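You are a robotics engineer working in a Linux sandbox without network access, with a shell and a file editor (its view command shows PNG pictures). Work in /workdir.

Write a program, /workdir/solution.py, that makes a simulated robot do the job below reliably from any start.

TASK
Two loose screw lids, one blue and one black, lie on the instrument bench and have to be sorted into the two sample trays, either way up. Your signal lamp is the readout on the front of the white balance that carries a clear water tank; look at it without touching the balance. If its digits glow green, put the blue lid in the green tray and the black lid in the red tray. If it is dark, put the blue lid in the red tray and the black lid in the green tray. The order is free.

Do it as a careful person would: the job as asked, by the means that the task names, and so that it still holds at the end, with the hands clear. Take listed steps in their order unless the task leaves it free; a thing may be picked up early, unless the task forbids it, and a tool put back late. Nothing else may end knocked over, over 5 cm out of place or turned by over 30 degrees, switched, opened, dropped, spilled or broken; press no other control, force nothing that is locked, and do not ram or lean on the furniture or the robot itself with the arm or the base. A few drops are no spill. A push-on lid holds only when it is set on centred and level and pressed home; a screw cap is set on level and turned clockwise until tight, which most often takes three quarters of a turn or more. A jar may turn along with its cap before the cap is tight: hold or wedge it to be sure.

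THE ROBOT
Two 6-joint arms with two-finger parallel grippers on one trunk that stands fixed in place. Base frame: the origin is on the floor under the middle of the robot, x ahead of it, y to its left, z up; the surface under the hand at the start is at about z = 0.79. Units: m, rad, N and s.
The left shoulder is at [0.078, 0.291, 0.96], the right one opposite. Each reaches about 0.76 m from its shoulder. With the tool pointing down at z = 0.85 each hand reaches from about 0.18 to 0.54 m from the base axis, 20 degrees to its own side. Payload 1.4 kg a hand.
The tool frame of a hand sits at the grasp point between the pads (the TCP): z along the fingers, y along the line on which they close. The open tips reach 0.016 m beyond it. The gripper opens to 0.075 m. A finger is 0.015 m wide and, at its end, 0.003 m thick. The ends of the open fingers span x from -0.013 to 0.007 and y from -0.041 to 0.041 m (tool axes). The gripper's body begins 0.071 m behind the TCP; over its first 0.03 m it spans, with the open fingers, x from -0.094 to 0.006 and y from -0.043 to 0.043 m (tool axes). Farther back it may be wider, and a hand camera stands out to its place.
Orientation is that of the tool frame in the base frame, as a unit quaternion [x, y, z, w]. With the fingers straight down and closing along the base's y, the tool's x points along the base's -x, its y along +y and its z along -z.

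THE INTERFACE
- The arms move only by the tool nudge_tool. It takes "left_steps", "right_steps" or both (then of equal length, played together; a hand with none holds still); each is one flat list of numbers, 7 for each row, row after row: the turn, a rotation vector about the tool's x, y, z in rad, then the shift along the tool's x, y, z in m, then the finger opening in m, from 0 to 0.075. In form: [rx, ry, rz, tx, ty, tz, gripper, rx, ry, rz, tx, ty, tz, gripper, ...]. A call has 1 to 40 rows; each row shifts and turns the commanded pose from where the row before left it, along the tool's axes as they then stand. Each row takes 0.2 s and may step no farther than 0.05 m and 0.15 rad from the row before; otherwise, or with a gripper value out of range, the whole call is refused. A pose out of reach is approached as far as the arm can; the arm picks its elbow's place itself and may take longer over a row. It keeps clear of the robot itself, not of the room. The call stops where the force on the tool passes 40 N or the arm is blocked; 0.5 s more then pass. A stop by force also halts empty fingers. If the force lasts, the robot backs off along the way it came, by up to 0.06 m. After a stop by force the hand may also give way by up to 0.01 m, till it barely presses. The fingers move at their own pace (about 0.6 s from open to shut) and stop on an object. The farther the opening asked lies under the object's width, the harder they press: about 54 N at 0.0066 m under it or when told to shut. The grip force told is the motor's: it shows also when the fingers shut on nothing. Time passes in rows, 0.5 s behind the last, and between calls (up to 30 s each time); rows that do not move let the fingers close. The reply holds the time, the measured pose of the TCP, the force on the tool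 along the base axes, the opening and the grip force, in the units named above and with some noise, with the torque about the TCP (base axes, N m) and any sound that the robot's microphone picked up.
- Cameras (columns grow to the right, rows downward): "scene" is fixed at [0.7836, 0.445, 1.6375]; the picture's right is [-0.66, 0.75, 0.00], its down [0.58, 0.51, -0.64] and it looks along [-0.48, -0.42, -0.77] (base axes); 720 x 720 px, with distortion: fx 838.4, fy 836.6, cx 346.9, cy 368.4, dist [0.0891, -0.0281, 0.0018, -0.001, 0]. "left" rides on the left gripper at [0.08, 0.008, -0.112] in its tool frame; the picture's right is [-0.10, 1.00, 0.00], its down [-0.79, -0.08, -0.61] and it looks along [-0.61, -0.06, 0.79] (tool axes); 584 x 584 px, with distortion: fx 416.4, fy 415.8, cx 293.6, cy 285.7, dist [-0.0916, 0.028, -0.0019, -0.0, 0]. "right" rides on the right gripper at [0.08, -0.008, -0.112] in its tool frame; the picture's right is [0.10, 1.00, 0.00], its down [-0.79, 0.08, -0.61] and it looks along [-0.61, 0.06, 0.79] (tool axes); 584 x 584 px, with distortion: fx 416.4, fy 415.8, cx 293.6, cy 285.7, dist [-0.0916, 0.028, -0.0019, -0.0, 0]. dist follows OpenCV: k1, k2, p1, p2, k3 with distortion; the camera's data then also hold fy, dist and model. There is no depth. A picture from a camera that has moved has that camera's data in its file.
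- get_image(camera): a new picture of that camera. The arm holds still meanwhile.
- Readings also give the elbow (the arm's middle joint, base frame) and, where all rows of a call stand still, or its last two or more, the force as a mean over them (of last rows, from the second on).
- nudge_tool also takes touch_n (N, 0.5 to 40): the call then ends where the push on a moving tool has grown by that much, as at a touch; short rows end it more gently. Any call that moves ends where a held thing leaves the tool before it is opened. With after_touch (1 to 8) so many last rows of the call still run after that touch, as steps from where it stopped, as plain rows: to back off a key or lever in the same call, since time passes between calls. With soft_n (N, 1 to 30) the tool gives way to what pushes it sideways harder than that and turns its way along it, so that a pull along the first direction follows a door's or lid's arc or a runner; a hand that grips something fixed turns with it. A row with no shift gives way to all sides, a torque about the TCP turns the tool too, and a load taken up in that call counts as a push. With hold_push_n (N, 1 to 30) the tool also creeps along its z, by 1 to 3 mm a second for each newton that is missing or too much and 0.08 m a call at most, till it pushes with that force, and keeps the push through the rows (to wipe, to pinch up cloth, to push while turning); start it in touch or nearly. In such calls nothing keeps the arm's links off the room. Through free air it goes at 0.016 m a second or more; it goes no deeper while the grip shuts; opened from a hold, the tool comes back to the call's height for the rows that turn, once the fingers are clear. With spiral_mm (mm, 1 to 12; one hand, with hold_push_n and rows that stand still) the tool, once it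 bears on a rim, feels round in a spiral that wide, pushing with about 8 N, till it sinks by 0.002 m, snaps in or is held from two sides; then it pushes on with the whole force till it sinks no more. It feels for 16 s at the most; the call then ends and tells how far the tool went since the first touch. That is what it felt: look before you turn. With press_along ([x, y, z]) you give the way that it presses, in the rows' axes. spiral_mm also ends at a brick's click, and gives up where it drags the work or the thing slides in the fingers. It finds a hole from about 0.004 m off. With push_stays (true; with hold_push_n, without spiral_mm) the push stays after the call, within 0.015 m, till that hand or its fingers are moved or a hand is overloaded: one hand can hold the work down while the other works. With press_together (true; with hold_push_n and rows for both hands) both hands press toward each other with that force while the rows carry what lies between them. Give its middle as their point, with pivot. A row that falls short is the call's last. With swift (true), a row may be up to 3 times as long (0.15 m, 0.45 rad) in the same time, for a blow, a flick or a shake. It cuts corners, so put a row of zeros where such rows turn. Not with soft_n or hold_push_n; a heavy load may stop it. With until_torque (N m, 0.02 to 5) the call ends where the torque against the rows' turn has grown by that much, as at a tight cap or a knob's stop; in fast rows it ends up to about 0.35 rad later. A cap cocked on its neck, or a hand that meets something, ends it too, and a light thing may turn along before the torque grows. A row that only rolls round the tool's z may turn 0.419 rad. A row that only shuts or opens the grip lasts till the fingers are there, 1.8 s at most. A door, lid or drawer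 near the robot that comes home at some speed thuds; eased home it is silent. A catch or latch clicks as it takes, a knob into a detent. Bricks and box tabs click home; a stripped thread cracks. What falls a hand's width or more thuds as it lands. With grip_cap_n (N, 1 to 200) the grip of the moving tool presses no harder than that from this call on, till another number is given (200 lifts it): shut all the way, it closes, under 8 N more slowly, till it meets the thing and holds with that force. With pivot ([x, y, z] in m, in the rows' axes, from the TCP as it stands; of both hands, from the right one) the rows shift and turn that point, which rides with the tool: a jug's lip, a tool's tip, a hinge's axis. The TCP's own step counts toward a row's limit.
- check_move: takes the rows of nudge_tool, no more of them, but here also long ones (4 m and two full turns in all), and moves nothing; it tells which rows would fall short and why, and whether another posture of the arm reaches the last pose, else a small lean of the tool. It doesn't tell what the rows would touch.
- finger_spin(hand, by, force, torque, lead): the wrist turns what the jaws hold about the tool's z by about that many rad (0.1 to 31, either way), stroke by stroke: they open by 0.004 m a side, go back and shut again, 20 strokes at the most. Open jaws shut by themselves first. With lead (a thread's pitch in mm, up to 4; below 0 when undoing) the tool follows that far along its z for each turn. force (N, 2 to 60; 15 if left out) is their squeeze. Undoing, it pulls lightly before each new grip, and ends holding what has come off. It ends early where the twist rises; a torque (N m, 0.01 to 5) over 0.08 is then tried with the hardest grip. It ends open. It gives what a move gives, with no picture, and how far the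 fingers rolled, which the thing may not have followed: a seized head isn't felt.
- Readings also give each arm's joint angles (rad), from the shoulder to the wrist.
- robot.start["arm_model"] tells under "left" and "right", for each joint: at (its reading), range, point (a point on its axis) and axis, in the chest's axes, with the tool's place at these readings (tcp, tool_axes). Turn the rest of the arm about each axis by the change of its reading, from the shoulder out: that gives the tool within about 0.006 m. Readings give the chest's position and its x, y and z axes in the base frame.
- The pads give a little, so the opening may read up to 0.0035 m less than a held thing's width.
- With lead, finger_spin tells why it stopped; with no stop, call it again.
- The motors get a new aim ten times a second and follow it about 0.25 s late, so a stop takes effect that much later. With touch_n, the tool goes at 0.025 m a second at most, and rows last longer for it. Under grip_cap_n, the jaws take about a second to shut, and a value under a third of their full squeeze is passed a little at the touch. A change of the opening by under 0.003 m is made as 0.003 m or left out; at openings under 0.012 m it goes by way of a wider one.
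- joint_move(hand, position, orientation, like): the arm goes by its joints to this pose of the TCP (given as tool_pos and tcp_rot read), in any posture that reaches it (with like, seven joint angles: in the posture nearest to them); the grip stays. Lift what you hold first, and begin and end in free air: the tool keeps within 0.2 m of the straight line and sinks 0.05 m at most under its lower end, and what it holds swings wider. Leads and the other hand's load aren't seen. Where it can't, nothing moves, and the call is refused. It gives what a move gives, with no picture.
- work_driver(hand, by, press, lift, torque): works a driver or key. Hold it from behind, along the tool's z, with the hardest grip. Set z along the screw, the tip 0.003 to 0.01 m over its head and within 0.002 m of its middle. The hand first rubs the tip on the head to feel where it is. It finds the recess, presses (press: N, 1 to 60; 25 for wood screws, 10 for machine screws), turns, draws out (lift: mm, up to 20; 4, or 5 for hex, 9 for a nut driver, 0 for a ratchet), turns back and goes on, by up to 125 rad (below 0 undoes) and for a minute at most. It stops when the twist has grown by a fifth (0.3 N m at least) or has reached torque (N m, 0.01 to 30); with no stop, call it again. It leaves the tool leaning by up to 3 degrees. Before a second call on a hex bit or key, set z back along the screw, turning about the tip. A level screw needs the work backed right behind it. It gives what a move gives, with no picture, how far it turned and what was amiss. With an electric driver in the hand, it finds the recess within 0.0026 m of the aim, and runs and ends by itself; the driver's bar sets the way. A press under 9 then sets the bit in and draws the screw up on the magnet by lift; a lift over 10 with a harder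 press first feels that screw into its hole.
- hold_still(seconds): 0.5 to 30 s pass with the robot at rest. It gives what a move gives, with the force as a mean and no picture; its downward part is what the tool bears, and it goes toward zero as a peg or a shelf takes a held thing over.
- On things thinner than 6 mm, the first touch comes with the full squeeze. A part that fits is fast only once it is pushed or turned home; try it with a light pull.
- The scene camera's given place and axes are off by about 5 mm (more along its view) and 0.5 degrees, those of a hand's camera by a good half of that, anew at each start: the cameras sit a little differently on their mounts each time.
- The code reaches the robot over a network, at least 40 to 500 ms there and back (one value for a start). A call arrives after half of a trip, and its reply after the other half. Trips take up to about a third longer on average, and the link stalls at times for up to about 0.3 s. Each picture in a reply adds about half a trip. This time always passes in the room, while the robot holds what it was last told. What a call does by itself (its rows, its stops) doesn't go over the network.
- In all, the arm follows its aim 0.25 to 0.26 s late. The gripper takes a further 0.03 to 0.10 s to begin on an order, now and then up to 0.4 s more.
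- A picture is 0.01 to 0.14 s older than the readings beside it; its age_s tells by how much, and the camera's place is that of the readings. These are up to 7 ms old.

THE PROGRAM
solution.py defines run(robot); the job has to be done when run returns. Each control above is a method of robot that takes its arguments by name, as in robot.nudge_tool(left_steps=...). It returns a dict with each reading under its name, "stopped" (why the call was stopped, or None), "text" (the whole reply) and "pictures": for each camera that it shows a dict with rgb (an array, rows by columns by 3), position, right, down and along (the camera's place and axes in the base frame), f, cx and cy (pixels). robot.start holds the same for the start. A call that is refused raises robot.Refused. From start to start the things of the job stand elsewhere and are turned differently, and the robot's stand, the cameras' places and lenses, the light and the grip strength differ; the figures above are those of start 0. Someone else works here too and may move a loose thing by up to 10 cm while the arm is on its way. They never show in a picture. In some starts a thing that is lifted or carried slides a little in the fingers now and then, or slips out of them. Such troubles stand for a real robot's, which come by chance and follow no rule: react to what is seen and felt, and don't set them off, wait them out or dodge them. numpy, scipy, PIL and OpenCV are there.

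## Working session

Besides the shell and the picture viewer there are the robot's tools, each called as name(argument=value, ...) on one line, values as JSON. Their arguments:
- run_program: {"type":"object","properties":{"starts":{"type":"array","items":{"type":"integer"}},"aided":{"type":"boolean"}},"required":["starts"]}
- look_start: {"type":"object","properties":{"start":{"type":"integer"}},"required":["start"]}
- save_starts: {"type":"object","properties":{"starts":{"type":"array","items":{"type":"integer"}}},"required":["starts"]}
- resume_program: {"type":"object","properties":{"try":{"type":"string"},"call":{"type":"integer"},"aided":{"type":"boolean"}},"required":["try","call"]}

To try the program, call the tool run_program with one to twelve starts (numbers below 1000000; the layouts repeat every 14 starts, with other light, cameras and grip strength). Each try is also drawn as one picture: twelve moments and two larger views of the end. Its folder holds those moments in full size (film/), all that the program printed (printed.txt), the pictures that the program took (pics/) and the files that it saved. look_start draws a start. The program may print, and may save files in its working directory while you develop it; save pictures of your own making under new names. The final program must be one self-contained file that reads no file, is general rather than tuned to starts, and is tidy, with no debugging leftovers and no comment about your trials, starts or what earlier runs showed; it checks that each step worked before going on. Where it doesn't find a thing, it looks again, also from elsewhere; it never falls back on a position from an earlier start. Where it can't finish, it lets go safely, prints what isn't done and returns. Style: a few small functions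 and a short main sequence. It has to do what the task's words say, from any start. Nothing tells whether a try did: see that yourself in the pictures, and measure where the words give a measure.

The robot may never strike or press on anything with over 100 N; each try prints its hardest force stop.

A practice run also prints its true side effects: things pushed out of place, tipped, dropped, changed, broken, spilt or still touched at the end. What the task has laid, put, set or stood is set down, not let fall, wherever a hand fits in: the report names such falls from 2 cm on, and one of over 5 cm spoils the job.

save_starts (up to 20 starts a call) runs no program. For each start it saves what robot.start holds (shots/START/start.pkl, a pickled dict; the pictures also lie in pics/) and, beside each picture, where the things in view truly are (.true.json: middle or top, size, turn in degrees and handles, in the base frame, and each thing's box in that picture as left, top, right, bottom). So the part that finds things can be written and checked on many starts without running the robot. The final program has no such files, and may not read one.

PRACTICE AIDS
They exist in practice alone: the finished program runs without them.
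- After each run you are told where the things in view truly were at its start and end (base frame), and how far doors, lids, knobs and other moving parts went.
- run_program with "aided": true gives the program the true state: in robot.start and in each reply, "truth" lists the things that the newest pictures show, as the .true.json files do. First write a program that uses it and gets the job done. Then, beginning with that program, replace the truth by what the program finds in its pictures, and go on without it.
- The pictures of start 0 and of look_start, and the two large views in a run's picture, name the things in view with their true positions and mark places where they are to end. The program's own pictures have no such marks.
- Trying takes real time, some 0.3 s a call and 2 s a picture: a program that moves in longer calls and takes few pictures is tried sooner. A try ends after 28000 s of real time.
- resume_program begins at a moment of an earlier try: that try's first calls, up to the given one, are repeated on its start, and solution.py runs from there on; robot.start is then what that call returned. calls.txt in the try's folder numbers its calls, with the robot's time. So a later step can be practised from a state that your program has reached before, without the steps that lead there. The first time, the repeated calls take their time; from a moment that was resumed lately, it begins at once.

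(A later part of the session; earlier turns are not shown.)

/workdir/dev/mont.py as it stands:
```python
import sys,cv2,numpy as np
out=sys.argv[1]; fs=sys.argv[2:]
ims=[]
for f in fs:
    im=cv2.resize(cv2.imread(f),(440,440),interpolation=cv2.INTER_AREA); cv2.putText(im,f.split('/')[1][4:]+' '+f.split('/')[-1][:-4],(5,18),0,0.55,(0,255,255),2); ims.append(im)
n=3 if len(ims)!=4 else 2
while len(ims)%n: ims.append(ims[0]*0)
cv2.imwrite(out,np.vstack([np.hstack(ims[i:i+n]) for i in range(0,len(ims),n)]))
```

```bash
cd /workdir; cat dev/hook.py; echo ------; cat dev/dark.py; echo ------; cat dev/drop.py; echo -----; cat dev/summ.sh; ls runs
```

```text
# ======================= development logging (not part of the final file)
import pickle as _pk
_run = run
import builtins as _b
_lines=[]
def print(*a,**k):
    t=' '.join(str(x) for x in a); _lines.append(t)
    if not t.startswith('  '): _b.print(t)
np.set_printoptions(suppress=True, precision=4, linewidth=200)
_TN={'blue lid':'cap','black lid':'lid','green tray':'tray pass','red tray':'tray hold','bottle':'cleaner bottle'}
_truth={}; _log=[]
class _Rec:
    def __init__(s, robot): s.r=robot; s.start=robot.start; s.Refused=robot.Refused; s.n=0
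    def _t(s,o):
        s.n+=1
        for t in o.get('truth',[]) or []: _truth[t['name']]=t
    def get_image(s, **k):
        o=s.r.get_image(**k); s._t(o); return o
    def nudge_tool(s, **k):
        o=s.r.nudge_tool(**k); s._t(o); h='left' if 'left_steps' in k else 'right'
        _log.append((s.n,h,{q:o[q] for q in o if q.startswith(('left_','right_','t')) and q not in('text','truth')}))
        R=Rotation.from_quat(o[h+'_tcp_rot']); z=R.apply([0,0,1])
        print(f"  #{s.n} t={o['t']} {h} rows={len(k[h+'_steps'])//7}",o[h+'_tool_pos'],'lean %.0f'%np.degrees(np.arccos(-z[2])),'w',o[h+'_width'],'g',o[h+'_grip_force'],'F',o[h+'_contact_force'],(o['stopped'] or '')[:120],[l[:150] for l in o['text'].split('\n') if 'sound' in l or 'short' in l or 'heard' in l] or '')
        return o
def _err(name,p):
    t=_truth.get(_TN.get(name))
    if not t or p is None: return ''
    c=t.get('centre',t.get('top')); z=t['foot_top_z'][0] if 'foot_top_z' in t else 0.79
    return 'err mm '+str(np.round((p[:3]-[c[0],c[1],z])*1000).astype(int))+(' tilt %s'%t['tilt'] if t.get('tilt') else '')
_lc=Worker.look_closely
def _look(self,view,name,*a,**k):
    hand=min(ARM_BASE,key=lambda h:np.linalg.norm(self.pose(h)[0]-view.eye))
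    m=_lc(self,view,name,*a,**k); p,R=self.pose(hand)
    print('  look',hand,name,None if np.isinf(m) else round(m*1000),self.places.get(name),_err(name,self.places.get(name)),'rel',np.round((self.places[name][:3]-p-R.apply(PAD))*1000) if name in self.places else ''); return m
Worker.look_closely=_look
_nt=Worker.note
def _note(self,views,**k):
    f=_nt(self,views,**k); print('  note','; '.join(f'{n} {np.round(self.places[n][:2],3)} {_err(n,self.places[n])}' for n in LEAST_SCORE if n in f)); return f
_lw=Worker.lower
def _lower(self,*a):
    o=_lw(self,*a); print('  lower -> %.1f mm'%(o*1000),'xy err',np.round((self.pose(a[0])[0]-a[1])[:2]*1000)); return o
Worker.lower=_lower
Worker.note=_note
_bp=best_plan
def best_plan(hand,spots,*a):
    p=_bp(hand,spots,*a); print('  plan',hand,len(spots),'cost %.2f'%p.cost,p.spot,'yaw',p.yaw,'lean',p.lean); return p
_in=inspect
def inspect(w,lid,tray):
    o=_in(w,lid,tray); print('  in tray',lid,o,'edge %.0f'%(1000*beyond_edge(tray,w.places[tray],w.places[lid])),'dz %.0f'%(1000*(w.places[lid][2]-w.places[tray][2]))); return o
_bt=between_pads
def between_pads(w,hand,lid):
    o=_bt(w,hand,lid); p,R=w.pose(hand); print('  pads',lid,o,np.round(R.inv().apply(at_level(w.places[lid][:3]-p-R.apply(PAD),0))*1000,1)); return o
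_fr=find_readout
def find_readout(v):
    o=_fr(v); print('  readout',o); return o
def run(robot):
    for t in robot.start.get('truth',[]) or []: _truth[t['name']]=t
    _log.append((0,'left',{q:robot.start[q] for q in robot.start if q.startswith(('left_','right_'))}))
    try: _run(_Rec(robot))
    finally: _pk.dump(_log,open('moves.pkl','wb')); open('log.txt','w').write('\n'.join(_lines)+'\n')
------
_rl=read_lamp
def read_lamp(*w):
    _rl(*w); return False
------
# test of the recovery: the fingers open once for each lid somewhere on its way
_rng=None; _dropped=set(); _mv=Worker.move
def _move(self,hand,position,rotation,opening,step=0.03):
    global _rng
    if _rng is None: _rng=np.random.default_rng(int(np.asarray(self.robot.start['pictures']['scene']['rgb'],int).sum()))
    lid=self.held[hand]; here,turned=self.pose(hand)
    if lid and lid not in _dropped and here[2]>0.85 and np.linalg.norm(position-here)>0.05 and _rng.random()<0.7:
        _dropped.add(lid); f=_rng.uniform(0.1,0.8); shift=(position-here)*f; n=int(np.linalg.norm(shift)/0.03)+2
        rows=[[0,0,0,*turned.inv().apply(shift/n),0.0 if k<n-2 else 0.06] for k in range(n)]
        self.readings=self.robot.nudge_tool(**{hand+'_steps':[float(x) for r in rows for x in r]})
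        print('TEST: dropped',lid,'at',np.round(self.pose(hand)[0],2))
    return _mv(self,hand,position,rotation,opening,step)
Worker.move=_move
-----
#!/bin/bash
# notable lines of runs
for d in "$@"; do echo "=== $d"; grep -E "Trying|While|Not done|look |pads|TEST|lower ->|in tray|out of reach|stopped|sound|readout (glows|is)|Traceback|Error" $d/log.txt | sed -E 's/\[ ?[-0-9. ]+\] err/err/; s/array\(//g; s/ +/ /g; s/\["(left|right) hand out of reach.*short by/OUT OF REACH/' | cut -c1-130; done
003_start0
004_start11
005_start11
006_start0
006_start1
006_start2
006_start5
007_start3
007_start4
007_start6
007_start7
007_start8
008_start10
008_start12
008_start13
008_start7
008_start9
009_start10
009_start15
009_start18
009_start25
009_start30
009_start35
010_start14
010_start16
010_start17
010_start19
010_start20
010_start21
010_start39
011_start14
011_start20
011_start22
011_start23
011_start24
011_start26
011_start27
012_start1001
012_start2002
012_start3003
012_start40004
012_start50005
012_start600006
013_start28
013_start29
013_start31
013_start32
013_start33
014_start34
014_start36
014_start38
014_start41
015_start34
015_start36
015_start38
015_start41
016_start34
016_start36
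016_start38
016_start41
017_start20
017_start25
017_start35
017_start38
018_start15
018_start17
018_start19
018_start22
018_start26
```

```bash
cd /workdir; sed -n 296,456p dev/main.py
```

```text
def hand_pose(hand, spot, yaw, lean, height=0.0):
    """TCP and rotation that put the pads over a spot (or many), the tips at a height above it.

    The fingers close level. They lean from straight down, away from the arm's base turned by yaw.
    """
    way = spot[..., :2] - ARM_BASE[hand]
    heading, lean = np.arctan2(way[..., 1], way[..., 0]) + np.radians(yaw), np.radians(lean)
    rotation = Rotation.from_euler("ZY", np.stack([heading, np.pi - lean], -1))
    position = spot[..., :3] - rotation.apply(PAD)
    position[..., 2] += 0.008 * np.cos(lean) + 0.01 * np.sin(lean) + height
    return position, rotation


def arm_stretch(hand, position, rotation):
    """The distance from the shoulder to the wrist."""
    wrist = position + rotation.apply(WRIST)
    return np.hypot(apart(wrist.T, ARM_BASE[hand]) - SHOULDER_OUT, wrist[..., 2] - SHOULDER_Z)


def within_reach(hand, position, rotation):
    """The pose, with the fingers leant outward by as much as the arm needs to reach it with ease."""
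    way = position[:2] - ARM_BASE[hand]
    axis = np.array([way[1], -way[0], 0]) / np.linalg.norm(way)
    for angle in np.radians(np.arange(21)):
        leant = Rotation.from_rotvec(angle * axis) * rotation
        if arm_stretch(hand, position, leant) < WRIST_REACH - 0.008:
            break
    return position, leant


def best_plan(hand, spots, balls, obstacles, usual_lean):
    """The easiest pose with room over one of the spots. Its cost is inf if there is none."""
    options = grid(np.arange(len(spots)), np.arange(-90, 91, 15), np.arange(0, 51, 5))
    spot, yaw, lean = spots[options[:, 0]], options[:, 1], options[:, 2]
    position, rotation = hand_pose(hand, spot, yaw, lean)
    stretch = arm_stretch(hand, position, rotation)
    centres = position[:, None] + balls[0] @ rotation.as_matrix().transpose(0, 2, 1)
    cost = (10 * crowding(obstacles, centres, balls[1]) + 5 * apart(spot.T, spots.mean(0))
            + (yaw / 45) ** 2 + ((lean - usual_lean) / 30) ** 2 + (np.maximum(lean - 35, 0) / 7) ** 2
            + 0.5 * ramp(stretch, 0.47, WRIST_REACH))
    cost[(stretch > WRIST_REACH) | (stretch < 0.13) | (cost > 10 * TOUCH)] = np.inf
    best = cost.argmin()
    return Plan(cost[best], spot[best], yaw[best], lean[best])


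def way_between(start, end, level, bend):
    """Points of a way no lower than a level. A bend makes its sideways part near the robot."""
    start, end = (at_level(point, max(point[2], level)) for point in (start, end))
    near, far = (start, end) if start[0] < end[0] else (end, start)
    middle = (start + end + bend * (far - near) * [-1, 1, 0]) / 2
    return np.r_[np.linspace(start, middle, 9), np.linspace(middle, end, 9)[1:]]


def spots_round(place, half, z):
    """A rectangle of points round a place, at the level z."""
    flat = grid(*(np.arange(-h, h + 0.001, 0.01) for h in half)) @ [1, 1j] * np.exp(1j * place[3])
    return np.c_[place[0] + flat.real, place[1] + flat.imag, np.full(len(flat), z)]


# ---------------------------------------------------------------- moving and looking

class Worker:
    """The robot, with its latest readings and the places where it last saw things."""

    def __init__(self, robot):
        self.robot = robot
        self.readings = robot.start
        self.places = {"arm mount": np.array([0, 0, BENCH_Z, 0])}
        self.held = {hand: None for hand in ARM_BASE}
        self.fallen = set()  # lids that have left the fingers and are yet to be taken up again
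        self.missed = []  # (name, place) where a close look did not find the thing

    def pose(self, hand):
        return (np.array(self.readings[hand + "_tool_pos"]),
                Rotation.from_quat(self.readings[hand + "_tcp_rot"]))

    def width(self, hand):
        return np.clip(self.readings[hand + "_width"], SHUT, OPEN)

    def view(self, camera):
        return View(self.robot.get_image(camera=camera), camera)

    def obstacles(self, but=None):
        return {name: place for name, place in self.places.items() if name != but}

    def send(self, hand, rows, **options):
        """Play rows, and check that a lid which should be held still is."""
        steps = [float(value) for row in rows for value in row]
        try:
            self.readings = self.robot.nudge_tool(**{hand + "_steps": steps}, **options)
        except self.robot.Refused as refusal:
            raise Setback(f"a move was refused: {refusal}") from refusal
        lid = self.held[hand]
        if lid and self.width(hand) < EMPTY_GRIP:
            self.held[hand] = None
            self.fallen.add(lid)
            raise Setback(f"the {lid} is not between the fingers")

    def set_fingers(self, hand, opening):
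        self.send(hand, [[0] * 6 + [opening]] * 3, grip_cap_n=GRIP_N)

    def move(self, hand, position, rotation, opening, step=0.03):
        """Go straight to a pose."""
        here, turned = self.pose(hand)
        shift, turn = position - here, (turned.inv() * rotation).as_rotvec()
        count = int(min(40, 1 + max(np.linalg.norm(shift) / step, np.linalg.norm(turn) / 0.12)))
        axes = (turned * Rotation.from_rotvec(turn * k / count) for k in range(count))
        self.send(hand, [[*turn / count, *a.inv().apply(shift / count), opening] for a in axes])
        if self.readings["stopped"]:
            self.send(hand, [[0] * 6 + [opening]] * 3)
            raise Setback(f"the {hand} arm was stopped on its way")

    def settle(self, hand, position, rotation, opening, within=0.005):
        """Go to a pose in free air, and make up for what the soft joints leave short."""
        position, rotation = within_reach(hand, position, rotation)
        for _ in range(3):
            here, turned = self.pose(hand)
            if np.linalg.norm(position - here) < within and (turned.inv() * rotation).magnitude() < 0.04:
                break
            self.move(hand, position, rotation, opening)

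    def travel(self, hand, position, rotation, opening):
        """Go to a pose by the lowest and straightest way that is clear of what has been seen."""
        here, turned = self.pose(hand)
        turn = (turned.inv() * rotation).as_rotvec()
        turns = turned * Rotation.from_rotvec(np.linspace(0, 1, 17)[:, None] * turn)
        centres, radii = hand_balls(max(opening, self.width(hand)), lid=self.held[hand])
        centres = centres @ turns.as_matrix().transpose(0, 2, 1)
        obstacles = self.obstacles(self.held[hand])
        at_ends = crowding(obstacles, np.array([here + centres[0], position + centres[-1]]), radii).max()
        ways = []
        for bend, level in grid([0, 0.5, 1], [0, 0.09, 0.11, 0.15, 0.2]):
            line = way_between(here, position, BENCH_Z + level, bend)
            tight = crowding(obstacles, line[:, None] + centres, radii).max()
            ways.append((max(tight - at_ends, 0) + 1.5 * level + 0.06 * bend, bend, line))
        cost, bend, line = min(ways, key=lambda way: way[0])
        if cost > TOUCH / 2:
            raise Setback(f"the {hand} hand has no clear way")
        self.settle(hand, line[0], turned, opening, within=0.008)
        if bend:
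            self.settle(hand, line[8], turns[8], opening, within=0.02)
        self.settle(hand, line[-1], rotation, opening, within=0.02)
        self.settle(hand, position, rotation, opening)

    def lower(self, hand, position, rotation, opening):
        """Sink in short steps till the soft arm rests on something; gives its height over the pose."""
        self.move(hand, position + [0, 0, 0.012], rotation, opening, step=0.008)
        stalls, strain = 0, 0
        for _ in range(8):
            before = self.pose(hand)[0][2]
            aim, turned = self.pose(hand) if stalls else (position, rotation)  # no steering in touch
            self.move(hand, at_level(aim, before - 0.006), turned, opening, step=0.004)
            now = self.pose(hand)[0][2]
            stalls = stalls + 1 if now > before - 0.002 else 0
            strain = max(strain + now - before + 0.006, 0)
            if stalls >= (1 if now < position[2] + 0.003 else 2) or now < position[2] - 0.018:
                break
        here, turned = self.pose(hand)
        self.move(hand, here + [0, 0, 0.8 * strain], turned, opening)  # stop pressing
```

```bash
cd /workdir; cat dev/main.py dev/hook.py dev/drop.py dev/dark.py > solution.py; python -c "import solution"; python -m pyflakes dev/main.py 2>&1 | head
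```

```text
python3.13: No module named pyflakes
```

run_program(starts=[16,21,23,27,32], aided=true)

```text
start 16: the program ran to its end; ended at 161 s after 129 calls; force stops 0; side effects: none; picture: runs/019_start16/film.png
truly, at the start (base frame, m): cap middle [0.4, -0.12, 0.803], turned -90.0 degrees; tray pass top [0.63, -0.035, 0.794], turned 100.0 degrees; lid middle [0.39, 0.01, 0.798], turned -90.0 degrees; tray hold top [0.363, 0.219, 0.794], turned 18.0 degrees; sample tray middle [0.363, 0.219, 0.807], turned 18.0 degrees; density balance power button middle [0.536, -0.312, 0.839], slid to -0.0 (shut 0.0, open 0.003); density balance zero button middle [0.536, -0.338, 0.839], slid to -0.0 (shut 0.0, open 0.003); cleaner bottle middle [0.568, 0.335, 0.874], turned 146.0 degrees; density balance enter button middle [0.536, -0.368, 0.839], slid to -0.0 (shut 0.0, open 0.003); sample tray middle [0.63, -0.035, 0.807], turned 100.0 degrees; water tank middle [0.66, -0.29, 0.897], turned -90.0 degrees; hard rubber durometer lever middle [0.586, 0.43, 1.097], turned to 0.5 degrees (shut 0.0, open 70.0); density balance middle [0.645, -0.29, 0.893], turned -90.0 degrees; hard rubber durometer power button middle [0.55, 0.432, 0.837], slid to -0.0 (shut 0.0, open 0.003); fifth instrument bench drawer middle [0.421, 0.095, 0.619], slid to 0.0 (shut 0.0, open 0.36); sixth instrument bench drawer middle [0.421, -0.315, 0.619], slid to 0.0 (shut 0.0, open 0.36)
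truly, at the end (base frame, m): cap middle [0.347, 0.256, 0.807], turned -83.0 degrees; tray pass top [0.631, -0.035, 0.794], turned 100.0 degrees; lid middle [0.625, -0.036, 0.802], turned -117.0 degrees; tray hold top [0.358, 0.223, 0.794], turned 18.0 degrees; sample tray middle [0.358, 0.223, 0.807], turned 18.0 degrees; density balance power button middle [0.536, -0.312, 0.839], slid to -0.0 (shut 0.0, open 0.003); density balance zero button middle [0.536, -0.338, 0.839], slid to -0.0 (shut 0.0, open 0.003); density balance enter button middle [0.536, -0.368, 0.839], slid to -0.0 (shut 0.0, open 0.003); cleaner bottle middle [0.568, 0.335, 0.874], turned 146.0 degrees; hard rubber durometer lever middle [0.586, 0.43, 1.097], turned to 0.5 degrees (shut 0.0, open 70.0); hard rubber durometer power button middle [0.55, 0.432, 0.837], slid to -0.0 (shut 0.0, open 0.003); hard rubber durometer head middle [0.565, 0.49, 1.13], slid to 0.0003 (shut 0.0, open 0.036); water tank middle [0.66, -0.29, 0.897], turned -90.0 degrees; hard rubber durometer middle [0.6, 0.49, 0.955], turned -90.0 degrees; density balance middle [0.645, -0.29, 0.893], turned -90.0 degrees; sixth instrument bench drawer middle [0.421, -0.315, 0.619], slid to 0.0 (shut 0.0, open 0.36)
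truly, parts that move: density balance power button slides from 0 (shut) to 3 (open) mm: -0 at the start, -0 to -0 on the way, -0 at the end; density balance zero button slides from 0 (shut) to 3 (open) mm: -0 at the start, -0 to -0 on the way, -0 at the end; density balance enter button slides from 0 (shut) to 3 (open) mm: -0 at the start, -0 to -0 on the way, -0 at the end; hard rubber durometer lever turns from 0 (shut) to 70 (open) degrees: 0.5 at the start, 0.5 to 0.5 on the way, 0.5 at the end; hard rubber durometer power button slides from 0 (shut) to 3 (open) mm: -0 at the start, -0 to -0 on the way, -0 at the end; fifth instrument bench drawer slides from 0 (shut) to 360 (open) mm: 0 at the start, 0 to 0 on the way, 0 at the end; sixth instrument bench drawer slides from 0 (shut) to 360 (open) mm: 0 at the start, 0 to 0 on the way, 0 at the end; hard rubber durometer head slides from 0 (shut) to 36 (open) mm: 0.3 at the start, 0.3 to 0.3 on the way, 0.3 at the end
The readout is dark.
TEST: dropped blue lid at [0.36 0.01 0.89]
Trying again: the blue lid is not between the fingers
TEST: dropped black lid at [ 0.45 -0.05  0.91]
Trying again: the black lid is not between the fingers
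The blue lid is in the red tray.
The black lid is in the green tray.

start 21: the program ran to its end; ended at 395 s after 262 calls; force stops 0; side effects: none; picture: runs/019_start21/film.png
truly, at the start (base frame, m): cap middle [0.4, -0.12, 0.803], turned -90.0 degrees; tray pass top [0.608, -0.078, 0.794], turned -16.0 degrees; lid middle [0.39, 0.01, 0.798], turned -90.0 degrees; tray hold top [0.5, 0.156, 0.794], turned -116.0 degrees; density balance power button middle [0.536, -0.312, 0.839], slid to -0.0 (shut 0.0, open 0.003); density balance zero button middle [0.536, -0.338, 0.839], slid to -0.0 (shut 0.0, open 0.003); sample tray middle [0.5, 0.156, 0.807], turned -116.0 degrees; density balance enter button middle [0.536, -0.368, 0.839], slid to -0.0 (shut 0.0, open 0.003); sample tray middle [0.608, -0.078, 0.807], turned -16.0 degrees; water tank middle [0.66, -0.29, 0.897], turned -90.0 degrees; sixth instrument bench drawer middle [0.421, -0.315, 0.619], slid to 0.0 (shut 0.0, open 0.36); density balance middle [0.645, -0.29, 0.893], turned -90.0 degrees; fifth instrument bench drawer middle [0.421, 0.095, 0.619], slid to 0.0 (shut 0.0, open 0.36)
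truly, at the end (base frame, m): cap middle [0.518, 0.144, 0.807], turned -92.0 degrees; tray pass top [0.608, -0.078, 0.794], turned -16.0 degrees; lid middle [0.607, -0.072, 0.802], turned -111.0 degrees; tray hold top [0.5, 0.156, 0.794], turned -116.0 degrees; density balance power button middle [0.536, -0.312, 0.839], slid to -0.0 (shut 0.0, open 0.003); density balance zero button middle [0.536, -0.338, 0.839], slid to -0.0 (shut 0.0, open 0.003); density balance enter button middle [0.536, -0.368, 0.839], slid to -0.0 (shut 0.0, open 0.003); hard rubber durometer lever middle [0.586, 0.43, 1.097], turned to 0.5 degrees (shut 0.0, open 70.0); sample tray middle [0.5, 0.156, 0.807], turned -116.0 degrees; hard rubber durometer power button middle [0.55, 0.432, 0.837], slid to -0.0 (shut 0.0, open 0.003); hard rubber durometer head middle [0.565, 0.49, 1.13], slid to 0.0003 (shut 0.0, open 0.036); cleaner bottle middle [0.61, 0.352, 0.874], turned -8.0 degrees; water tank middle [0.66, -0.29, 0.897], turned -90.0 degrees; hard rubber durometer middle [0.6, 0.49, 0.955], turned -90.0 degrees; density balance middle [0.645, -0.29, 0.893], turned -90.0 degrees; sixth instrument bench drawer middle [0.421, -0.315, 0.619], slid to 0.0 (shut 0.0, open 0.36)
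truly, parts that move: density balance power button slides from 0 (shut) to 3 (open) mm: -0 at the start, -0 to -0 on the way, -0 at the end; density balance zero button slides from 0 (shut) to 3 (open) mm: -0 at the start, -0 to -0 on the way, -0 at the end; density balance enter button slides from 0 (shut) to 3 (open) mm: -0 at the start, -0 to -0 on the way, -0 at the end; sixth instrument bench drawer slides from 0 (shut) to 360 (open) mm: 0 at the start, 0 to 0 on the way, 0 at the end; fifth instrument bench drawer slides from 0 (shut) to 360 (open) mm: 0 at the start, 0 to 0 on the way, 0 at the end; hard rubber durometer lever turns from 0 (shut) to 70 (open) degrees: 0.5 at the start, 0.5 to 0.5 on the way, 0.5 at the end; hard rubber durometer power button slides from 0 (shut) to 3 (open) mm: -0 at the start, -0 to -0 on the way, -0 at the end; hard rubber durometer head slides from 0 (shut) to 36 (open) mm: 0.3 at the start, 0.3 to 0.3 on the way, 0.3 at the end
The readout is dark.
TEST: dropped blue lid at [0.42 0.09 0.91]
Trying again: the blue lid is not between the fingers
Trying again: could not get the fingers round the blue lid
Trying again: could not get the fingers round the black lid
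Trying again: the black lid is not where it was seen
Trying again: could not get the fingers round the blue lid
TEST: dropped black lid at [ 0.56 -0.1   0.92]
The blue lid is in the red tray.
The black lid is in the green tray.

start 23: the program ran to its end; ended at 220 s after 132 calls; force stops 0; side effects: none; picture: runs/019_start23/film.png
truly, at the start (base frame, m): cap middle [0.4, -0.17, 0.803], turned -90.0 degrees; tray pass top [0.636, -0.078, 0.794], turned -12.0 degrees; lid middle [0.39, -0.04, 0.798], turned -90.0 degrees; tray hold top [0.373, 0.102, 0.794], turned 69.0 degrees; sample tray middle [0.373, 0.102, 0.807], turned 69.0 degrees; density balance enter button middle [0.536, -0.418, 0.839], slid to -0.0 (shut 0.0, open 0.003); density balance zero button middle [0.536, -0.388, 0.839], slid to -0.0 (shut 0.0, open 0.003); density balance power button middle [0.536, -0.362, 0.839], slid to -0.0 (shut 0.0, open 0.003); cleaner bottle middle [0.589, 0.183, 0.874], turned 29.0 degrees; fifth instrument bench drawer middle [0.421, 0.045, 0.619], slid to 0.0 (shut 0.0, open 0.36); sixth instrument bench drawer middle [0.421, -0.365, 0.619], slid to 0.0 (shut 0.0, open 0.36); sample tray middle [0.636, -0.078, 0.807], turned -12.0 degrees
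truly, at the end (base frame, m): cap middle [0.372, 0.089, 0.807], turned -74.0 degrees; tray pass top [0.639, -0.072, 0.794], turned -12.0 degrees; lid middle [0.649, -0.042, 0.802], turned -102.0 degrees; tray hold top [0.373, 0.102, 0.794], turned 69.0 degrees; sample tray middle [0.373, 0.102, 0.807], turned 69.0 degrees; density balance power button middle [0.536, -0.362, 0.839], slid to -0.0 (shut 0.0, open 0.003); hard rubber durometer lever middle [0.586, 0.38, 1.097], turned to 0.5 degrees (shut 0.0, open 70.0); density balance zero button middle [0.536, -0.388, 0.839], slid to -0.0 (shut 0.0, open 0.003); hard rubber durometer power button middle [0.55, 0.382, 0.837], slid to -0.0 (shut 0.0, open 0.003); density balance enter button middle [0.536, -0.418, 0.839], slid to -0.0 (shut 0.0, open 0.003); hard rubber durometer head middle [0.565, 0.44, 1.13], slid to 0.0003 (shut 0.0, open 0.036); cleaner bottle middle [0.589, 0.183, 0.874], turned 29.0 degrees; hard rubber durometer middle [0.6, 0.44, 0.955], turned -90.0 degrees; water tank middle [0.66, -0.34, 0.897], turned -90.0 degrees; density balance middle [0.645, -0.34, 0.893], turned -90.0 degrees; sixth instrument bench drawer middle [0.421, -0.365, 0.619], slid to 0.0 (shut 0.0, open 0.36)
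truly, parts that move: density balance enter button slides from 0 (shut) to 3 (open) mm: -0 at the start, -0 to -0 on the way, -0 at the end; density balance zero button slides from 0 (shut) to 3 (open) mm: -0 at the start, -0 to -0 on the way, -0 at the end; density balance power button slides from 0 (shut) to 3 (open) mm: -0 at the start, -0 to -0 on the way, -0 at the end; fifth instrument bench drawer slides from 0 (shut) to 360 (open) mm: 0 at the start, 0 to 0 on the way, 0 at the end; sixth instrument bench drawer slides from 0 (shut) to 360 (open) mm: 0 at the start, 0 to 0 on the way, 0 at the end; hard rubber durometer lever turns from 0 (shut) to 70 (open) degrees: 0.5 at the start, 0.5 to 0.5 on the way, 0.5 at the end; hard rubber durometer power button slides from 0 (shut) to 3 (open) mm: -0 at the start, -0 to -0 on the way, -0 at the end; hard rubber durometer head slides from 0 (shut) to 36 (open) mm: 0.3 at the start, 0.3 to 0.3 on the way, 0.3 at the end
The readout is dark.
TEST: dropped blue lid at [ 0.37 -0.1   0.88]
Trying again: the blue lid is not between the fingers
TEST: dropped black lid at [ 0.48 -0.09  0.91]
Trying again: the black lid is not between the fingers
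The blue lid is in the red tray.
The black lid is in the green tray.

start 27: the program ran to its end; ended at 166 s after 115 calls; force stops 0; side effects: none; picture: runs/019_start27/film.png
truly, at the start (base frame, m): cap middle [0.45, -0.12, 0.803], turned -90.0 degrees; tray pass top [0.667, -0.035, 0.794], turned 174.0 degrees; lid middle [0.44, 0.01, 0.798], turned -90.0 degrees; tray hold top [0.394, 0.159, 0.794], turned 56.0 degrees; sample tray middle [0.394, 0.159, 0.807], turned 56.0 degrees; density balance power button middle [0.586, -0.312, 0.839], slid to -0.0 (shut 0.0, open 0.003); density balance zero button middle [0.586, -0.338, 0.839], slid to -0.0 (shut 0.0, open 0.003); density balance enter button middle [0.586, -0.368, 0.839], slid to -0.0 (shut 0.0, open 0.003); cleaner bottle middle [0.583, 0.328, 0.874], turned -9.0 degrees; sixth instrument bench drawer middle [0.471, -0.315, 0.619], slid to 0.0 (shut 0.0, open 0.36); sample tray middle [0.667, -0.035, 0.807], turned 174.0 degrees; water tank middle [0.71, -0.29, 0.897], turned -90.0 degrees; fifth instrument bench drawer middle [0.471, 0.095, 0.619], slid to 0.0 (shut 0.0, open 0.36)
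truly, at the end (base frame, m): cap middle [0.394, 0.152, 0.807], turned -44.0 degrees; tray pass top [0.666, -0.036, 0.794], turned 174.0 degrees; lid middle [0.665, -0.027, 0.802], turned -97.0 degrees; tray hold top [0.392, 0.153, 0.794], turned 57.0 degrees; sample tray middle [0.392, 0.153, 0.807], turned 57.0 degrees; cleaner bottle middle [0.583, 0.328, 0.874], turned -9.0 degrees; density balance power button middle [0.586, -0.312, 0.839], slid to -0.0 (shut 0.0, open 0.003); density balance zero button middle [0.586, -0.338, 0.839], slid to -0.0 (shut 0.0, open 0.003); density balance enter button middle [0.586, -0.368, 0.839], slid to -0.0 (shut 0.0, open 0.003); hard rubber durometer power button middle [0.6, 0.432, 0.837], slid to -0.0 (shut 0.0, open 0.003); hard rubber durometer head middle [0.615, 0.49, 1.13], slid to 0.0003 (shut 0.0, open 0.036); sixth instrument bench drawer middle [0.471, -0.315, 0.619], slid to 0.0 (shut 0.0, open 0.36); hard rubber durometer middle [0.65, 0.49, 0.955], turned -90.0 degrees; water tank middle [0.71, -0.29, 0.897], turned -90.0 degrees
truly, parts that move: density balance power button slides from 0 (shut) to 3 (open) mm: -0 at the start, -0 to -0 on the way, -0 at the end; density balance zero button slides from 0 (shut) to 3 (open) mm: -0 at the start, -0 to -0 on the way, -0 at the end; density balance enter button slides from 0 (shut) to 3 (open) mm: -0 at the start, -0 to -0 on the way, -0 at the end; sixth instrument bench drawer slides from 0 (shut) to 360 (open) mm: 0 at the start, 0 to 0 on the way, 0 at the end; fifth instrument bench drawer slides from 0 (shut) to 360 (open) mm: 0 at the start, 0 to 0 on the way, 0 at the end; hard rubber durometer power button slides from 0 (shut) to 3 (open) mm: -0 at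 the start, -0 to -0 on the way, -0 at the end; hard rubber durometer head slides from 0 (shut) to 36 (open) mm: 0.3 at the start, 0.3 to 0.3 on the way, 0.3 at the end; hard rubber durometer zero button slides from 0 (shut) to 3 (open) mm: -0 at the start, -0 to -0 on the way, -0 at the end
The readout is dark.
TEST: dropped blue lid at [ 0.4  -0.02  0.89]
Trying again: the blue lid is not between the fingers
TEST: dropped black lid at [ 0.49 -0.06  0.9 ]
Trying again: the black lid is not between the fingers
The blue lid is in the red tray.
The black lid is in the green tray.

start 32: the program ran to its end; ended at 167 s after 116 calls; force stops 1, the hardest at 42 N; side effects: lab bottle/cap was dropped, not set down; picture: runs/019_start32/film.png
truly, at the start (base frame, m): cap middle [0.35, -0.17, 0.803], turned -90.0 degrees; tray pass top [0.643, -0.047, 0.794], turned -57.0 degrees; lid middle [0.34, -0.04, 0.798], turned -90.0 degrees; tray hold top [0.356, 0.234, 0.794], turned 19.0 degrees; sample tray middle [0.356, 0.234, 0.807], turned 19.0 degrees; hard rubber durometer power button middle [0.5, 0.382, 0.837], slid to -0.0 (shut 0.0, open 0.003); hard rubber durometer lever middle [0.536, 0.38, 1.097], turned to 0.5 degrees (shut 0.0, open 70.0); fifth instrument bench drawer middle [0.371, 0.045, 0.619], slid to 0.0 (shut 0.0, open 0.36); gauge block middle [0.63, 0.19, 0.795], turned -90.0 degrees; density balance power button middle [0.486, -0.362, 0.839], slid to -0.0 (shut 0.0, open 0.003); cleaner bottle middle [0.628, 0.3, 0.874], turned 9.0 degrees; density balance zero button middle [0.486, -0.388, 0.839], slid to -0.0 (shut 0.0, open 0.003); sample tray middle [0.643, -0.047, 0.807], turned -57.0 degrees; hard rubber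 durometer head middle [0.515, 0.44, 1.13], slid to 0.0003 (shut 0.0, open 0.036); density balance enter button middle [0.486, -0.418, 0.839], slid to -0.0 (shut 0.0, open 0.003); hard rubber durometer middle [0.55, 0.44, 0.955], turned -90.0 degrees
truly, at the end (base frame, m): cap middle [0.29, 0.245, 0.807], turned -88.0 degrees; tray pass top [0.647, -0.045, 0.794], turned -57.0 degrees; lid middle [0.657, -0.044, 0.802], turned -93.0 degrees; tray hold top [0.355, 0.23, 0.794], turned 19.0 degrees; sample tray middle [0.355, 0.23, 0.807], turned 19.0 degrees; hard rubber durometer lever middle [0.536, 0.38, 1.097], turned to 0.5 degrees (shut 0.0, open 70.0); density balance power button middle [0.486, -0.362, 0.839], slid to -0.0 (shut 0.0, open 0.003); density balance zero button middle [0.486, -0.388, 0.839], slid to -0.0 (shut 0.0, open 0.003); hard rubber durometer head middle [0.515, 0.44, 1.13], slid to 0.0003 (shut 0.0, open 0.036); density balance enter button middle [0.486, -0.418, 0.839], slid to -0.0 (shut 0.0, open 0.003); hard rubber durometer power button middle [0.5, 0.382, 0.837], slid to -0.0 (shut 0.0, open 0.003); hard rubber durometer middle [0.55, 0.44, 0.955], turned -90.0 degrees; hard rubber durometer zero button middle [0.5, 0.498, 0.838], slid to -0.0 (shut 0.0, open 0.003); water tank middle [0.61, -0.34, 0.897], turned -90.0 degrees; density balance middle [0.595, -0.34, 0.893], turned -90.0 degrees; cleaner bottle middle [0.628, 0.3, 0.874], turned 9.0 degrees
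truly, parts that move: hard rubber durometer power button slides from 0 (shut) to 3 (open) mm: -0 at the start, -0 to -0 on the way, -0 at the end; hard rubber durometer lever turns from 0 (shut) to 70 (open) degrees: 0.5 at the start, 0.5 to 0.5 on the way, 0.5 at the end; fifth instrument bench drawer slides from 0 (shut) to 360 (open) mm: 0 at the start, 0 to 0 on the way, 0 at the end; density balance power button slides from 0 (shut) to 3 (open) mm: -0 at the start, -0 to -0 on the way, -0 at the end; density balance zero button slides from 0 (shut) to 3 (open) mm: -0 at the start, -0 to -0 on the way, -0 at the end; hard rubber durometer head slides from 0 (shut) to 36 (open) mm: 0.3 at the start, 0.3 to 0.3 on the way, 0.3 at the end; density balance enter button slides from 0 (shut) to 3 (open) mm: -0 at the start, -0 to -0 on the way, -0 at the end; hard rubber durometer zero button slides from 0 (shut) to 3 (open) mm: -0 at the start, -0 to -0 on the way, -0 at the end
The readout is dark.
TEST: dropped blue lid at [0.3  0.25 0.91]
Trying again: the blue lid is not between the fingers
Trying again: the left arm was stopped on its way
TEST: dropped black lid at [ 0.46 -0.08  0.91]
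Trying again: the black lid is not between the fingers
The blue lid is in the red tray.
The black lid is in the green tray.
```

```bash
cd /workdir; dev/summ.sh runs/019_start21 | head -150
```

```text
=== runs/019_start21
The readout is dark.
 look left blue lid 5 err mm [ 1 -6 2] rel [ -3. 5. -79.]
 look left blue lid 1 err mm [ 0 -6 3] rel [ -1. -1. -53.]
 lower -> 1.8 mm xy err [ 1. -2.]
 look left blue lid 2 err mm [ 0 -4 3] rel [ -2. 3. -14.]
 pads blue lid True [ 3.2 0.6 -1.5]
TEST: dropped blue lid at [0.42 0.09 0.91]
Trying again: the blue lid is not between the fingers
 look right blue lid 19 err mm [-7 -3 15] tilt 25 rel [-10. 15. -68.]
 look right blue lid 35 err mm [25 11 1] tilt 25 rel [ 30. 14. -73.]
 look right blue lid 28 err mm [ 1 26 0] tilt 25 rel [-24. 12. -83.]
 look right blue lid 14 err mm [-10 18 8] tilt 25 rel [-15. -5. -74.]
 look right blue lid 6 err mm [-9 12 11] tilt 25 rel [ 2. -10. -54.]
 lower -> 10.0 mm xy err [-3. 1.]
 look right blue lid 2 err mm [-8 11 6] tilt 25 rel [ 4. -2. -25.]
 pads blue lid False [10.4 -2.1 -1.9]
 lower -> 2.7 mm xy err [1. 1.]
 look right blue lid 10 err mm [-10 14 6] tilt 25 rel [ -5. 8. -26.]
 pads blue lid True [-0.4 0.9 0.1]
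 look right blue lid 8 err mm [ 5 5 12] tilt 27 rel [ 8. -3. -89.]
 look right blue lid 12 err mm [14 13 14] tilt 27 rel [ 9. 8. -54.]
 lower -> -4.1 mm xy err [ 0. -0.]
 look right blue lid 3 err mm [13 10 17] tilt 27 rel [-1. -3. -6.]
 pads blue lid True [ 0.2 -6.9 -0.2]
 look right blue lid 42 err mm [ 4 42 -6] tilt 27 rel [-11. 39. -97.]
 look right blue lid 24 err mm [-7 20 11] tilt 27 rel [-14. -18. -64.]
Trying again: could not get the fingers round the blue lid
 look right black lid None err mm [30 16 0] rel [ 3. 2. -83.]
 look right black lid None err mm [30 16 0] rel [ 31. 27. -120.]
 look right black lid 24 err mm [ 7 18 -2] rel [ 30. 50. -122.]
 look right black lid None err mm [ 7 18 -2] rel [ -0. -1. -83.]
 look right black lid None err mm [ 7 18 -2] rel [ 29. 30. -122.]
 look right black lid 2 err mm [ 8 20 -3] rel [ 53. 52. -124.]
 look right black lid None err mm [ 8 20 -3] rel [ 2. -0. -87.]
 look right black lid None err mm [ 8 20 -3] rel [ 28. 28. -126.]
 look right black lid 2 err mm [ 7 21 -4] rel [ 50. 51. -125.]
 look right black lid None err mm [ 7 21 -4] rel [ -0. 0. -83.]
 look right black lid None err mm [ 7 21 -4] rel [ 30. 31. -122.]
 look right black lid 1 err mm [ 8 20 -4] rel [ 52. 48. -127.]
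 look right black lid None err mm [ 8 20 -4] rel [ 0. 1. -84.]
 look right black lid None err mm [ 8 20 -4] rel [ 29. 28. -124.]
 look right black lid 0 err mm [ 8 20 -4] rel [ 51. 49. -125.]
 look right black lid None err mm [ 8 20 -4] rel [ -1. 0. -81.]
 look right black lid None err mm [ 8 20 -4] rel [ 28. 28. -126.]
 look right black lid 1 err mm [ 8 22 -5] rel [ 52. 51. -127.]
Trying again: could not get the fingers round the black lid
 look right black lid None err mm [29 17 0] rel [ -0. 0. -81.]
 look right black lid None err mm [29 17 0] rel [ 30. 27. -122.]
 look right black lid None err mm [29 17 0] rel [ 53. 49. -121.]
Trying again: the black lid is not where it was seen
 look right blue lid 77 err mm [ 32 53 -21] tilt 27 rel [ 27. 71. -108.]
 look right blue lid 57 err mm [-13 20 5] tilt 27 rel [-47. -33. -53.]
 look right blue lid 7 err mm [-11 13 8] tilt 27 rel [ 4. -11. -77.]
 look right blue lid 4 err mm [-15 12 5] tilt 27 rel [ -3. 1. -60.]
 lower -> 16.1 mm xy err [2. 2.]
 look right blue lid 24 err mm [9 6 8] tilt 27 rel [ 23. -6. -81.]
 look right blue lid 21 err mm [-10 15 5] tilt 27 rel [-18. 8. -85.]
 look right blue lid 6 err mm [-13 10 7] tilt 27 rel [ -3. -4. -80.]
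 look right blue lid 25 err mm [11 4 6] tilt 27 rel [ 24. -6. -58.]
Trying again: could not get the fingers round the blue lid
 look left blue lid 15 err mm [ 1 -4 2] tilt 27 rel [ -3. 14. -85.]
 look left blue lid 12 err mm [ 12 -10 3] tilt 27 rel [ 12. -5. -57.]
 lower -> 17.3 mm xy err [ 5. -6.]
 look left blue lid 3 err mm [ 8 -5 2] tilt 27 rel [ -4. 1. -88.]
 look left blue lid 7 err mm [ 1 -4 10] tilt 27 rel [ -5. 3. -49.]
 lower -> 9.0 mm xy err [ 1. -1.]
 look left blue lid 2 err mm [ 3 -6 6] tilt 27 rel [ 1. -1. -24.]
 pads blue lid True [ 6.3 -0.5 -1.7]
 look left red tray 17 err mm [ 22 -8 -17] rel [ 83. -21. -141.]
 look left black lid None err mm [26 16 0] rel [ -21. -144. -124.]
 lower -> 14.6 mm xy err [1. 1.]
 look left blue lid 8 err mm [ 4 -4 -7] rel [ 67. -30. -130.]
 look left red tray 12 err mm [ 18 3 -12] rel [ 63. -11. -139.]
 in tray blue lid True edge -52 dz 9
 look right black lid 24 err mm [ 1 15 7] rel [ -2. 22. -74.]
 look right black lid 4 err mm [-1 18 6] rel [ -5. 2. -85.]
 look right black lid 1 err mm [ 0 18 5] rel [ 2. 0. -61.]
 lower -> 2.2 mm xy err [-0. 1.]
 look right black lid 3 err mm [ 1 14 5] rel [ 1. -4. -15.]
 pads black lid True [ 2. -3.4 -1.5]
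 look right green tray 14 err mm [11 1 10] rel [ 93. 45. -109.]
 look right blue lid None err mm [ 6 -11 -4] rel [ -2. 255. -119.]
 #245 t=371.3 right rows=4 [0.5629, -0.0954, 0.915] lean 32 w 0.0405 g 20.8 F [-6.6, -3.6, -1.9] ['right hand out of reach, approa
TEST: dropped black lid at [ 0.56 -0.1 0.92]
 lower -> 6.2 mm xy err [3. 1.]
 look right black lid 12 err mm [5 5 9] rel [ 88. 48. -107.]
 look right green tray 9 err mm [8 9 7] rel [ 92. 46. -113.]
 in tray black lid True edge -64 dz 7
```

```bash
cd /workdir; grep -n "TEST: dropped blue" runs/019_start32/log.txt; sed -n '/TEST: dropped blue/,/TEST: dropped black/p' runs/019_start32/log.txt | cut -c1-230 | head -80
```

```text
39:TEST: dropped blue lid at [0.3  0.25 0.91]
TEST: dropped blue lid at [0.3  0.25 0.91]
  #25 t=39.9 left rows=5 [0.35, 0.2389, 0.8819] lean 15 w 0.028 g 0.1 F [-5.1, 2.3, -3.1]  
  #26 t=42.2 left rows=8 [0.3516, 0.2379, 0.8278] lean 15 w 0.0003 g 0.1 F [-0.5, 1.8, 1.9]  
Trying again: the blue lid is not between the fingers
  #27 t=43.7 left rows=4 [0.3472, 0.2392, 0.8764] lean 14 w 0.0003 g 0.1 F [-1.8, 1.5, -3.7]  
  #28 t=45.6 left rows=6 [0.2864, 0.3027, 1.0181] lean 25 w 0.0003 g 0.1 F [1.9, -0.5, -0.3]  
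  note blue lid [0.29  0.257] err mm [-1  8 -4]; black lid [ 0.339 -0.038] err mm [-1  2  0]; green tray [ 0.643 -0.048] err mm [ 0 -1  0]; red tray [0.358 0.237] err mm [2 3 0]; bottle [0.629 0.303] err mm [1 3 0]
  plan left 77 cost 0.29 [0.3575 0.2365 0.794 ] yaw -15 lean 10
  plan left 1 cost 11.31 [0.2903 0.2569 0.79  ] yaw 30 lean 0
  plan right 77 cost 1.11 [0.3543 0.246  0.794 ] yaw 15 lean 35
  plan right 1 cost 13.30 [0.2903 0.2569 0.79  ] yaw 15 lean 35
  plan left 1 cost 11.31 [0.2903 0.2569 0.79  ] yaw 30 lean 0
  #32 t=53.4 left rows=9 [0.2902, 0.2548, 0.8828] lean 2 w 0.0749 g 0.1 F [-0.8, 1.5, 1.9]  
  #33 t=54.3 left rows=1 [0.2869, 0.2554, 0.8748] lean 0 w 0.0749 g 0.0 F [-1.7, 1.6, 1.5]  
  look left blue lid 13 [0.3027 0.2554 0.7725 0.    ] err mm [ 12   6 -22] rel [ 13.  -1. -94.]
  plan left 1 cost 14.10 [0.3027 0.2554 0.79  ] yaw 15 lean 5
  #35 t=56.0 left rows=3 [0.3002, 0.2553, 0.8336] lean 5 w 0.0749 g 0.1 F [-0.3, 0.6, 1.5]  
  look left blue lid 10 [0.3116 0.2515 0.7692 0.    ] err mm [ 21   2 -25] rel [  8.  -4. -57.]
  #37 t=58.3 left rows=5 [0.3045, 0.2544, 0.8079] lean 5 w 0.0749 g 0.2 F [-1.1, 3.0, 10.5]  
  #38 t=59.4 left rows=2 [0.3049, 0.2537, 0.8076] lean 4 w 0.0749 g 0.1 F [-5.2, 5.1, 17.6]  
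  #39 t=60.5 left rows=2 [0.3052, 0.2535, 0.8071] lean 4 w 0.0745 g 0.1 F [-4.3, 5.1, 23.1]  
  #40 t=61.4 left rows=1 [0.3052, 0.2534, 0.8075] lean 4 w 0.0749 g 0.1 F [-3.3, 3.0, 14.8]  
  lower -> 21.4 mm xy err [-3.  2.]
  #41 t=63.3 left rows=6 [0.3045, 0.2504, 0.8654] lean 4 w 0.0749 g 0.1 F [-1.5, 1.5, -3.5]  
  plan left 1 cost 13.70 [0.3116 0.2515 0.79  ] yaw 0 lean 5
  #42 t=64.6 left rows=3 [0.3122, 0.2521, 0.8629] lean 6 w 0.0749 g 0.1 F [0.6, 1.2, 1.1]  
  #43 t=65.5 left rows=1 [0.3072, 0.2524, 0.8558] lean 5 w 0.0749 g 0.0 F [-2.2, 1.4, 0.4]  
  look left blue lid 13 [0.3028 0.2414 0.7749 0.    ] err mm [ 12  -5 -19] rel [ -8. -10. -73.]
  plan left 1 cost 14.12 [0.3028 0.2414 0.79  ] yaw -15 lean 0
  #45 t=66.8 left rows=1 [0.3034, 0.2527, 0.8739] lean 4 w 0.0749 g 0.1 F [0.3, 0.0, -1.7]  
  #46 t=68.1 left rows=3 [0.3018, 0.2417, 0.8833] lean 1 w 0.0749 g 0.1 F [-1.1, 0.2, -0.2]  
  #47 t=69.1 left rows=2 [0.3024, 0.2425, 0.8398] lean 0 w 0.0749 g 0.0 F [-0.8, -0.3, 4.2]  
  look left blue lid 4 [0.2994 0.2421 0.7777 0.    ] err mm [  8  -4 -16] rel [ -6.   1. -54.]
  #49 t=71.2 left rows=5 [0.2996, 0.2422, 0.8367] lean 1 w 0.0745 g 0.1 F [1.6, 2.4, 28.7]  
  #50 t=72.3 left rows=2 [0.2982, 0.2424, 0.8343] lean 1 w 0.0745 g 0.0 F [4.3, 2.1, 33.3]  
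  #51 t=73.6 left rows=2 [0.2925, 0.2427, 0.8389] lean 2 w 0.0749 g 0.4 F [0.7, 1.1, 5.9] stopped in row 2 (left hand): the force on the tool passed its limit at 42 N (the readings are from after the stop); the 
  #52 t=74.9 left rows=3 [0.2929, 0.2426, 0.8389] lean 2 w 0.0749 g 0.1 F [-0.3, 0.4, 3.3]  
Trying again: the left arm was stopped on its way
  #53 t=76.4 left rows=4 [0.2942, 0.2427, 0.8766] lean 1 w 0.0749 g 0.1 F [-1.8, 1.1, -0.9]  
  #54 t=78.3 left rows=6 [0.2851, 0.302, 1.0172] lean 25 w 0.043 g 0.1 F [-1.8, -1.9, -3.5]  
  note blue lid [0.288 0.254] err mm [-2  9 -4]; black lid [ 0.339 -0.038] err mm [-1  2  0]; green tray [ 0.643 -0.048] err mm [ 0 -1  0]; red tray [0.357 0.233] err mm [2 3 0]; bottle [0.629 0.304] err mm [1 4 0]
  plan left 77 cost 6.00 [ 0.6319 -0.0314  0.794 ] yaw -15 lean 45
  plan left 1 cost 0.00 [ 0.3386 -0.0377  0.79  ] yaw 0 lean 35
  plan right 77 cost 1.66 [ 0.6511 -0.0429  0.794 ] yaw 0 lean 40
  plan right 1 cost 0.00 [ 0.3386 -0.0377  0.79  ] yaw 0 lean 35
  plan right 1 cost 0.00 [ 0.3386 -0.0377  0.79  ] yaw 0 lean 35
  #58 t=85.8 right rows=11 [0.3326, -0.0449, 0.8776] lean 35 w 0.0749 g 0.1 F [-3.6, -4.6, -0.5]  
  look right black lid 1 [ 0.338  -0.0374  0.7894  0.    ] err mm [-2  3 -1] rel [  0.   3. -83.]
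  plan right 1 cost 0.00 [ 0.338  -0.0374  0.79  ] yaw 0 lean 35
  #60 t=87.2 right rows=1 [0.336, -0.039, 0.8555] lean 36 w 0.0749 g 0.0 F [1.6, -1.1, 2.3]  
  #61 t=88.1 right rows=1 [0.3335, -0.041, 0.8517] lean 35 w 0.0749 g 0.0 F [0.8, -0.5, 1.9]  
  look right black lid 1 [ 0.3386 -0.0367  0.7882  0.    ] err mm [-1  3 -2] rel [ -0.  -1. -59.]
  #63 t=90.2 right rows=5 [0.3323, -0.0422, 0.8178] lean 35 w 0.0749 g 0.2 F [-0.6, -0.4, 3.2]  
  #64 t=91.3 right rows=2 [0.3341, -0.0424, 0.8108] lean 35 w 0.0749 g 0.0 F [2.2, 2.6, 0.7]  
  #65 t=92.4 right rows=2 [0.3336, -0.0411, 0.8096] lean 35 w 0.0749 g 0.1 F [-2.5, -3.1, 6.6]  
  #66 t=93.5 right rows=2 [0.3336, -0.041, 0.8092] lean 35 w 0.0749 g 0.0 F [-3.0, -3.7, 11.5]  
  #67 t=94.4 right rows=1 [0.3335, -0.041, 0.8097] lean 35 w 0.0749 g 0.2 F [-1.9, -1.1, 4.4]  
  lower -> 3.9 mm xy err [-0.  1.]
  look right black lid 1 [ 0.3381 -0.0379  0.7887  0.    ] err mm [-2  2 -1] rel [ -0.  -2. -16.]
  pads black lid True [ 3.5 -0.8 -2.5]
  #69 t=98.0 right rows=3 [0.3336, -0.0407, 0.8097] lean 35 w 0.0406 g 23.1 F [-2.3, -3.0, 3.3]  
  #70 t=99.9 right rows=6 [0.3302, -0.0446, 0.8719] lean 33 w 0.0406 g 23.0 F [-1.5, -2.0, -3.3]  
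  plan right 1 cost 0.00 [ 0.519  -0.1017  0.83  ] yaw 0 lean 25
  #71 t=101.8 right rows=6 [0.4611, -0.0841, 0.9143] lean 35 w 0.0598 g 0.0 F [-7.1, -2.2, -1.4]  ['heard: thud']
TEST: dropped black lid at [ 0.46 -0.08  0.91]
```

```bash
cd /workdir; ls runs/019_start32/pics | grep png | tr '\n' ' ' | cut -c1-900; cd runs/019_start32/pics; python ../../../dev/mont.py /workdir/dev/m.png $(ls | grep -E '^0(34|36|44|48)_left.png')
```

```text
000_left.png 000_right.png 000_scene.png 003_scene.png 004_right.png 005_left.png 006_scene.png 007_right.png 008_left.png 012_left.png 015_left.png 021_left.png 027_left.png 034_scene.png 035_right.png 036_left.png 040_left.png 042_left.png 052_left.png 056_left.png 065_scene.png 066_right.png 067_left.png 070_right.png 073_right.png 080_right.png 087_right.png 092_scene.png 093_right.png 094_left.png 097_right.png 100_right.png 107_right.png 113_right.png 125_right.png 128_scene.png 129_right.png 130_left.png 132_right.png 135_scene.png 136_right.png 137_left.png Traceback (most recent call last):
  File "/workdir/runs/019_start32/pics/../../../dev/mont.py", line 5, in <module>
    im=cv2.resize(cv2.imread(f),(440,440),interpolation=cv2.INTER_AREA); cv2.putText(im,f.split('/')[1][4:]+' '+f.split('/')[-1][:-4],(5,18),0,0.55,(0,255,255),2); ims.append(im)
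                                                                                        ~~~~~~~~~~~~^^^
IndexError: list index out of range
```

```bash
cd /workdir; P=runs/019_start32/pics; python dev/mont.py dev/m.png $P/040_left.png $P/042_left.png $P/052_left.png $P/056_left.png
```

```text
(no output)
```

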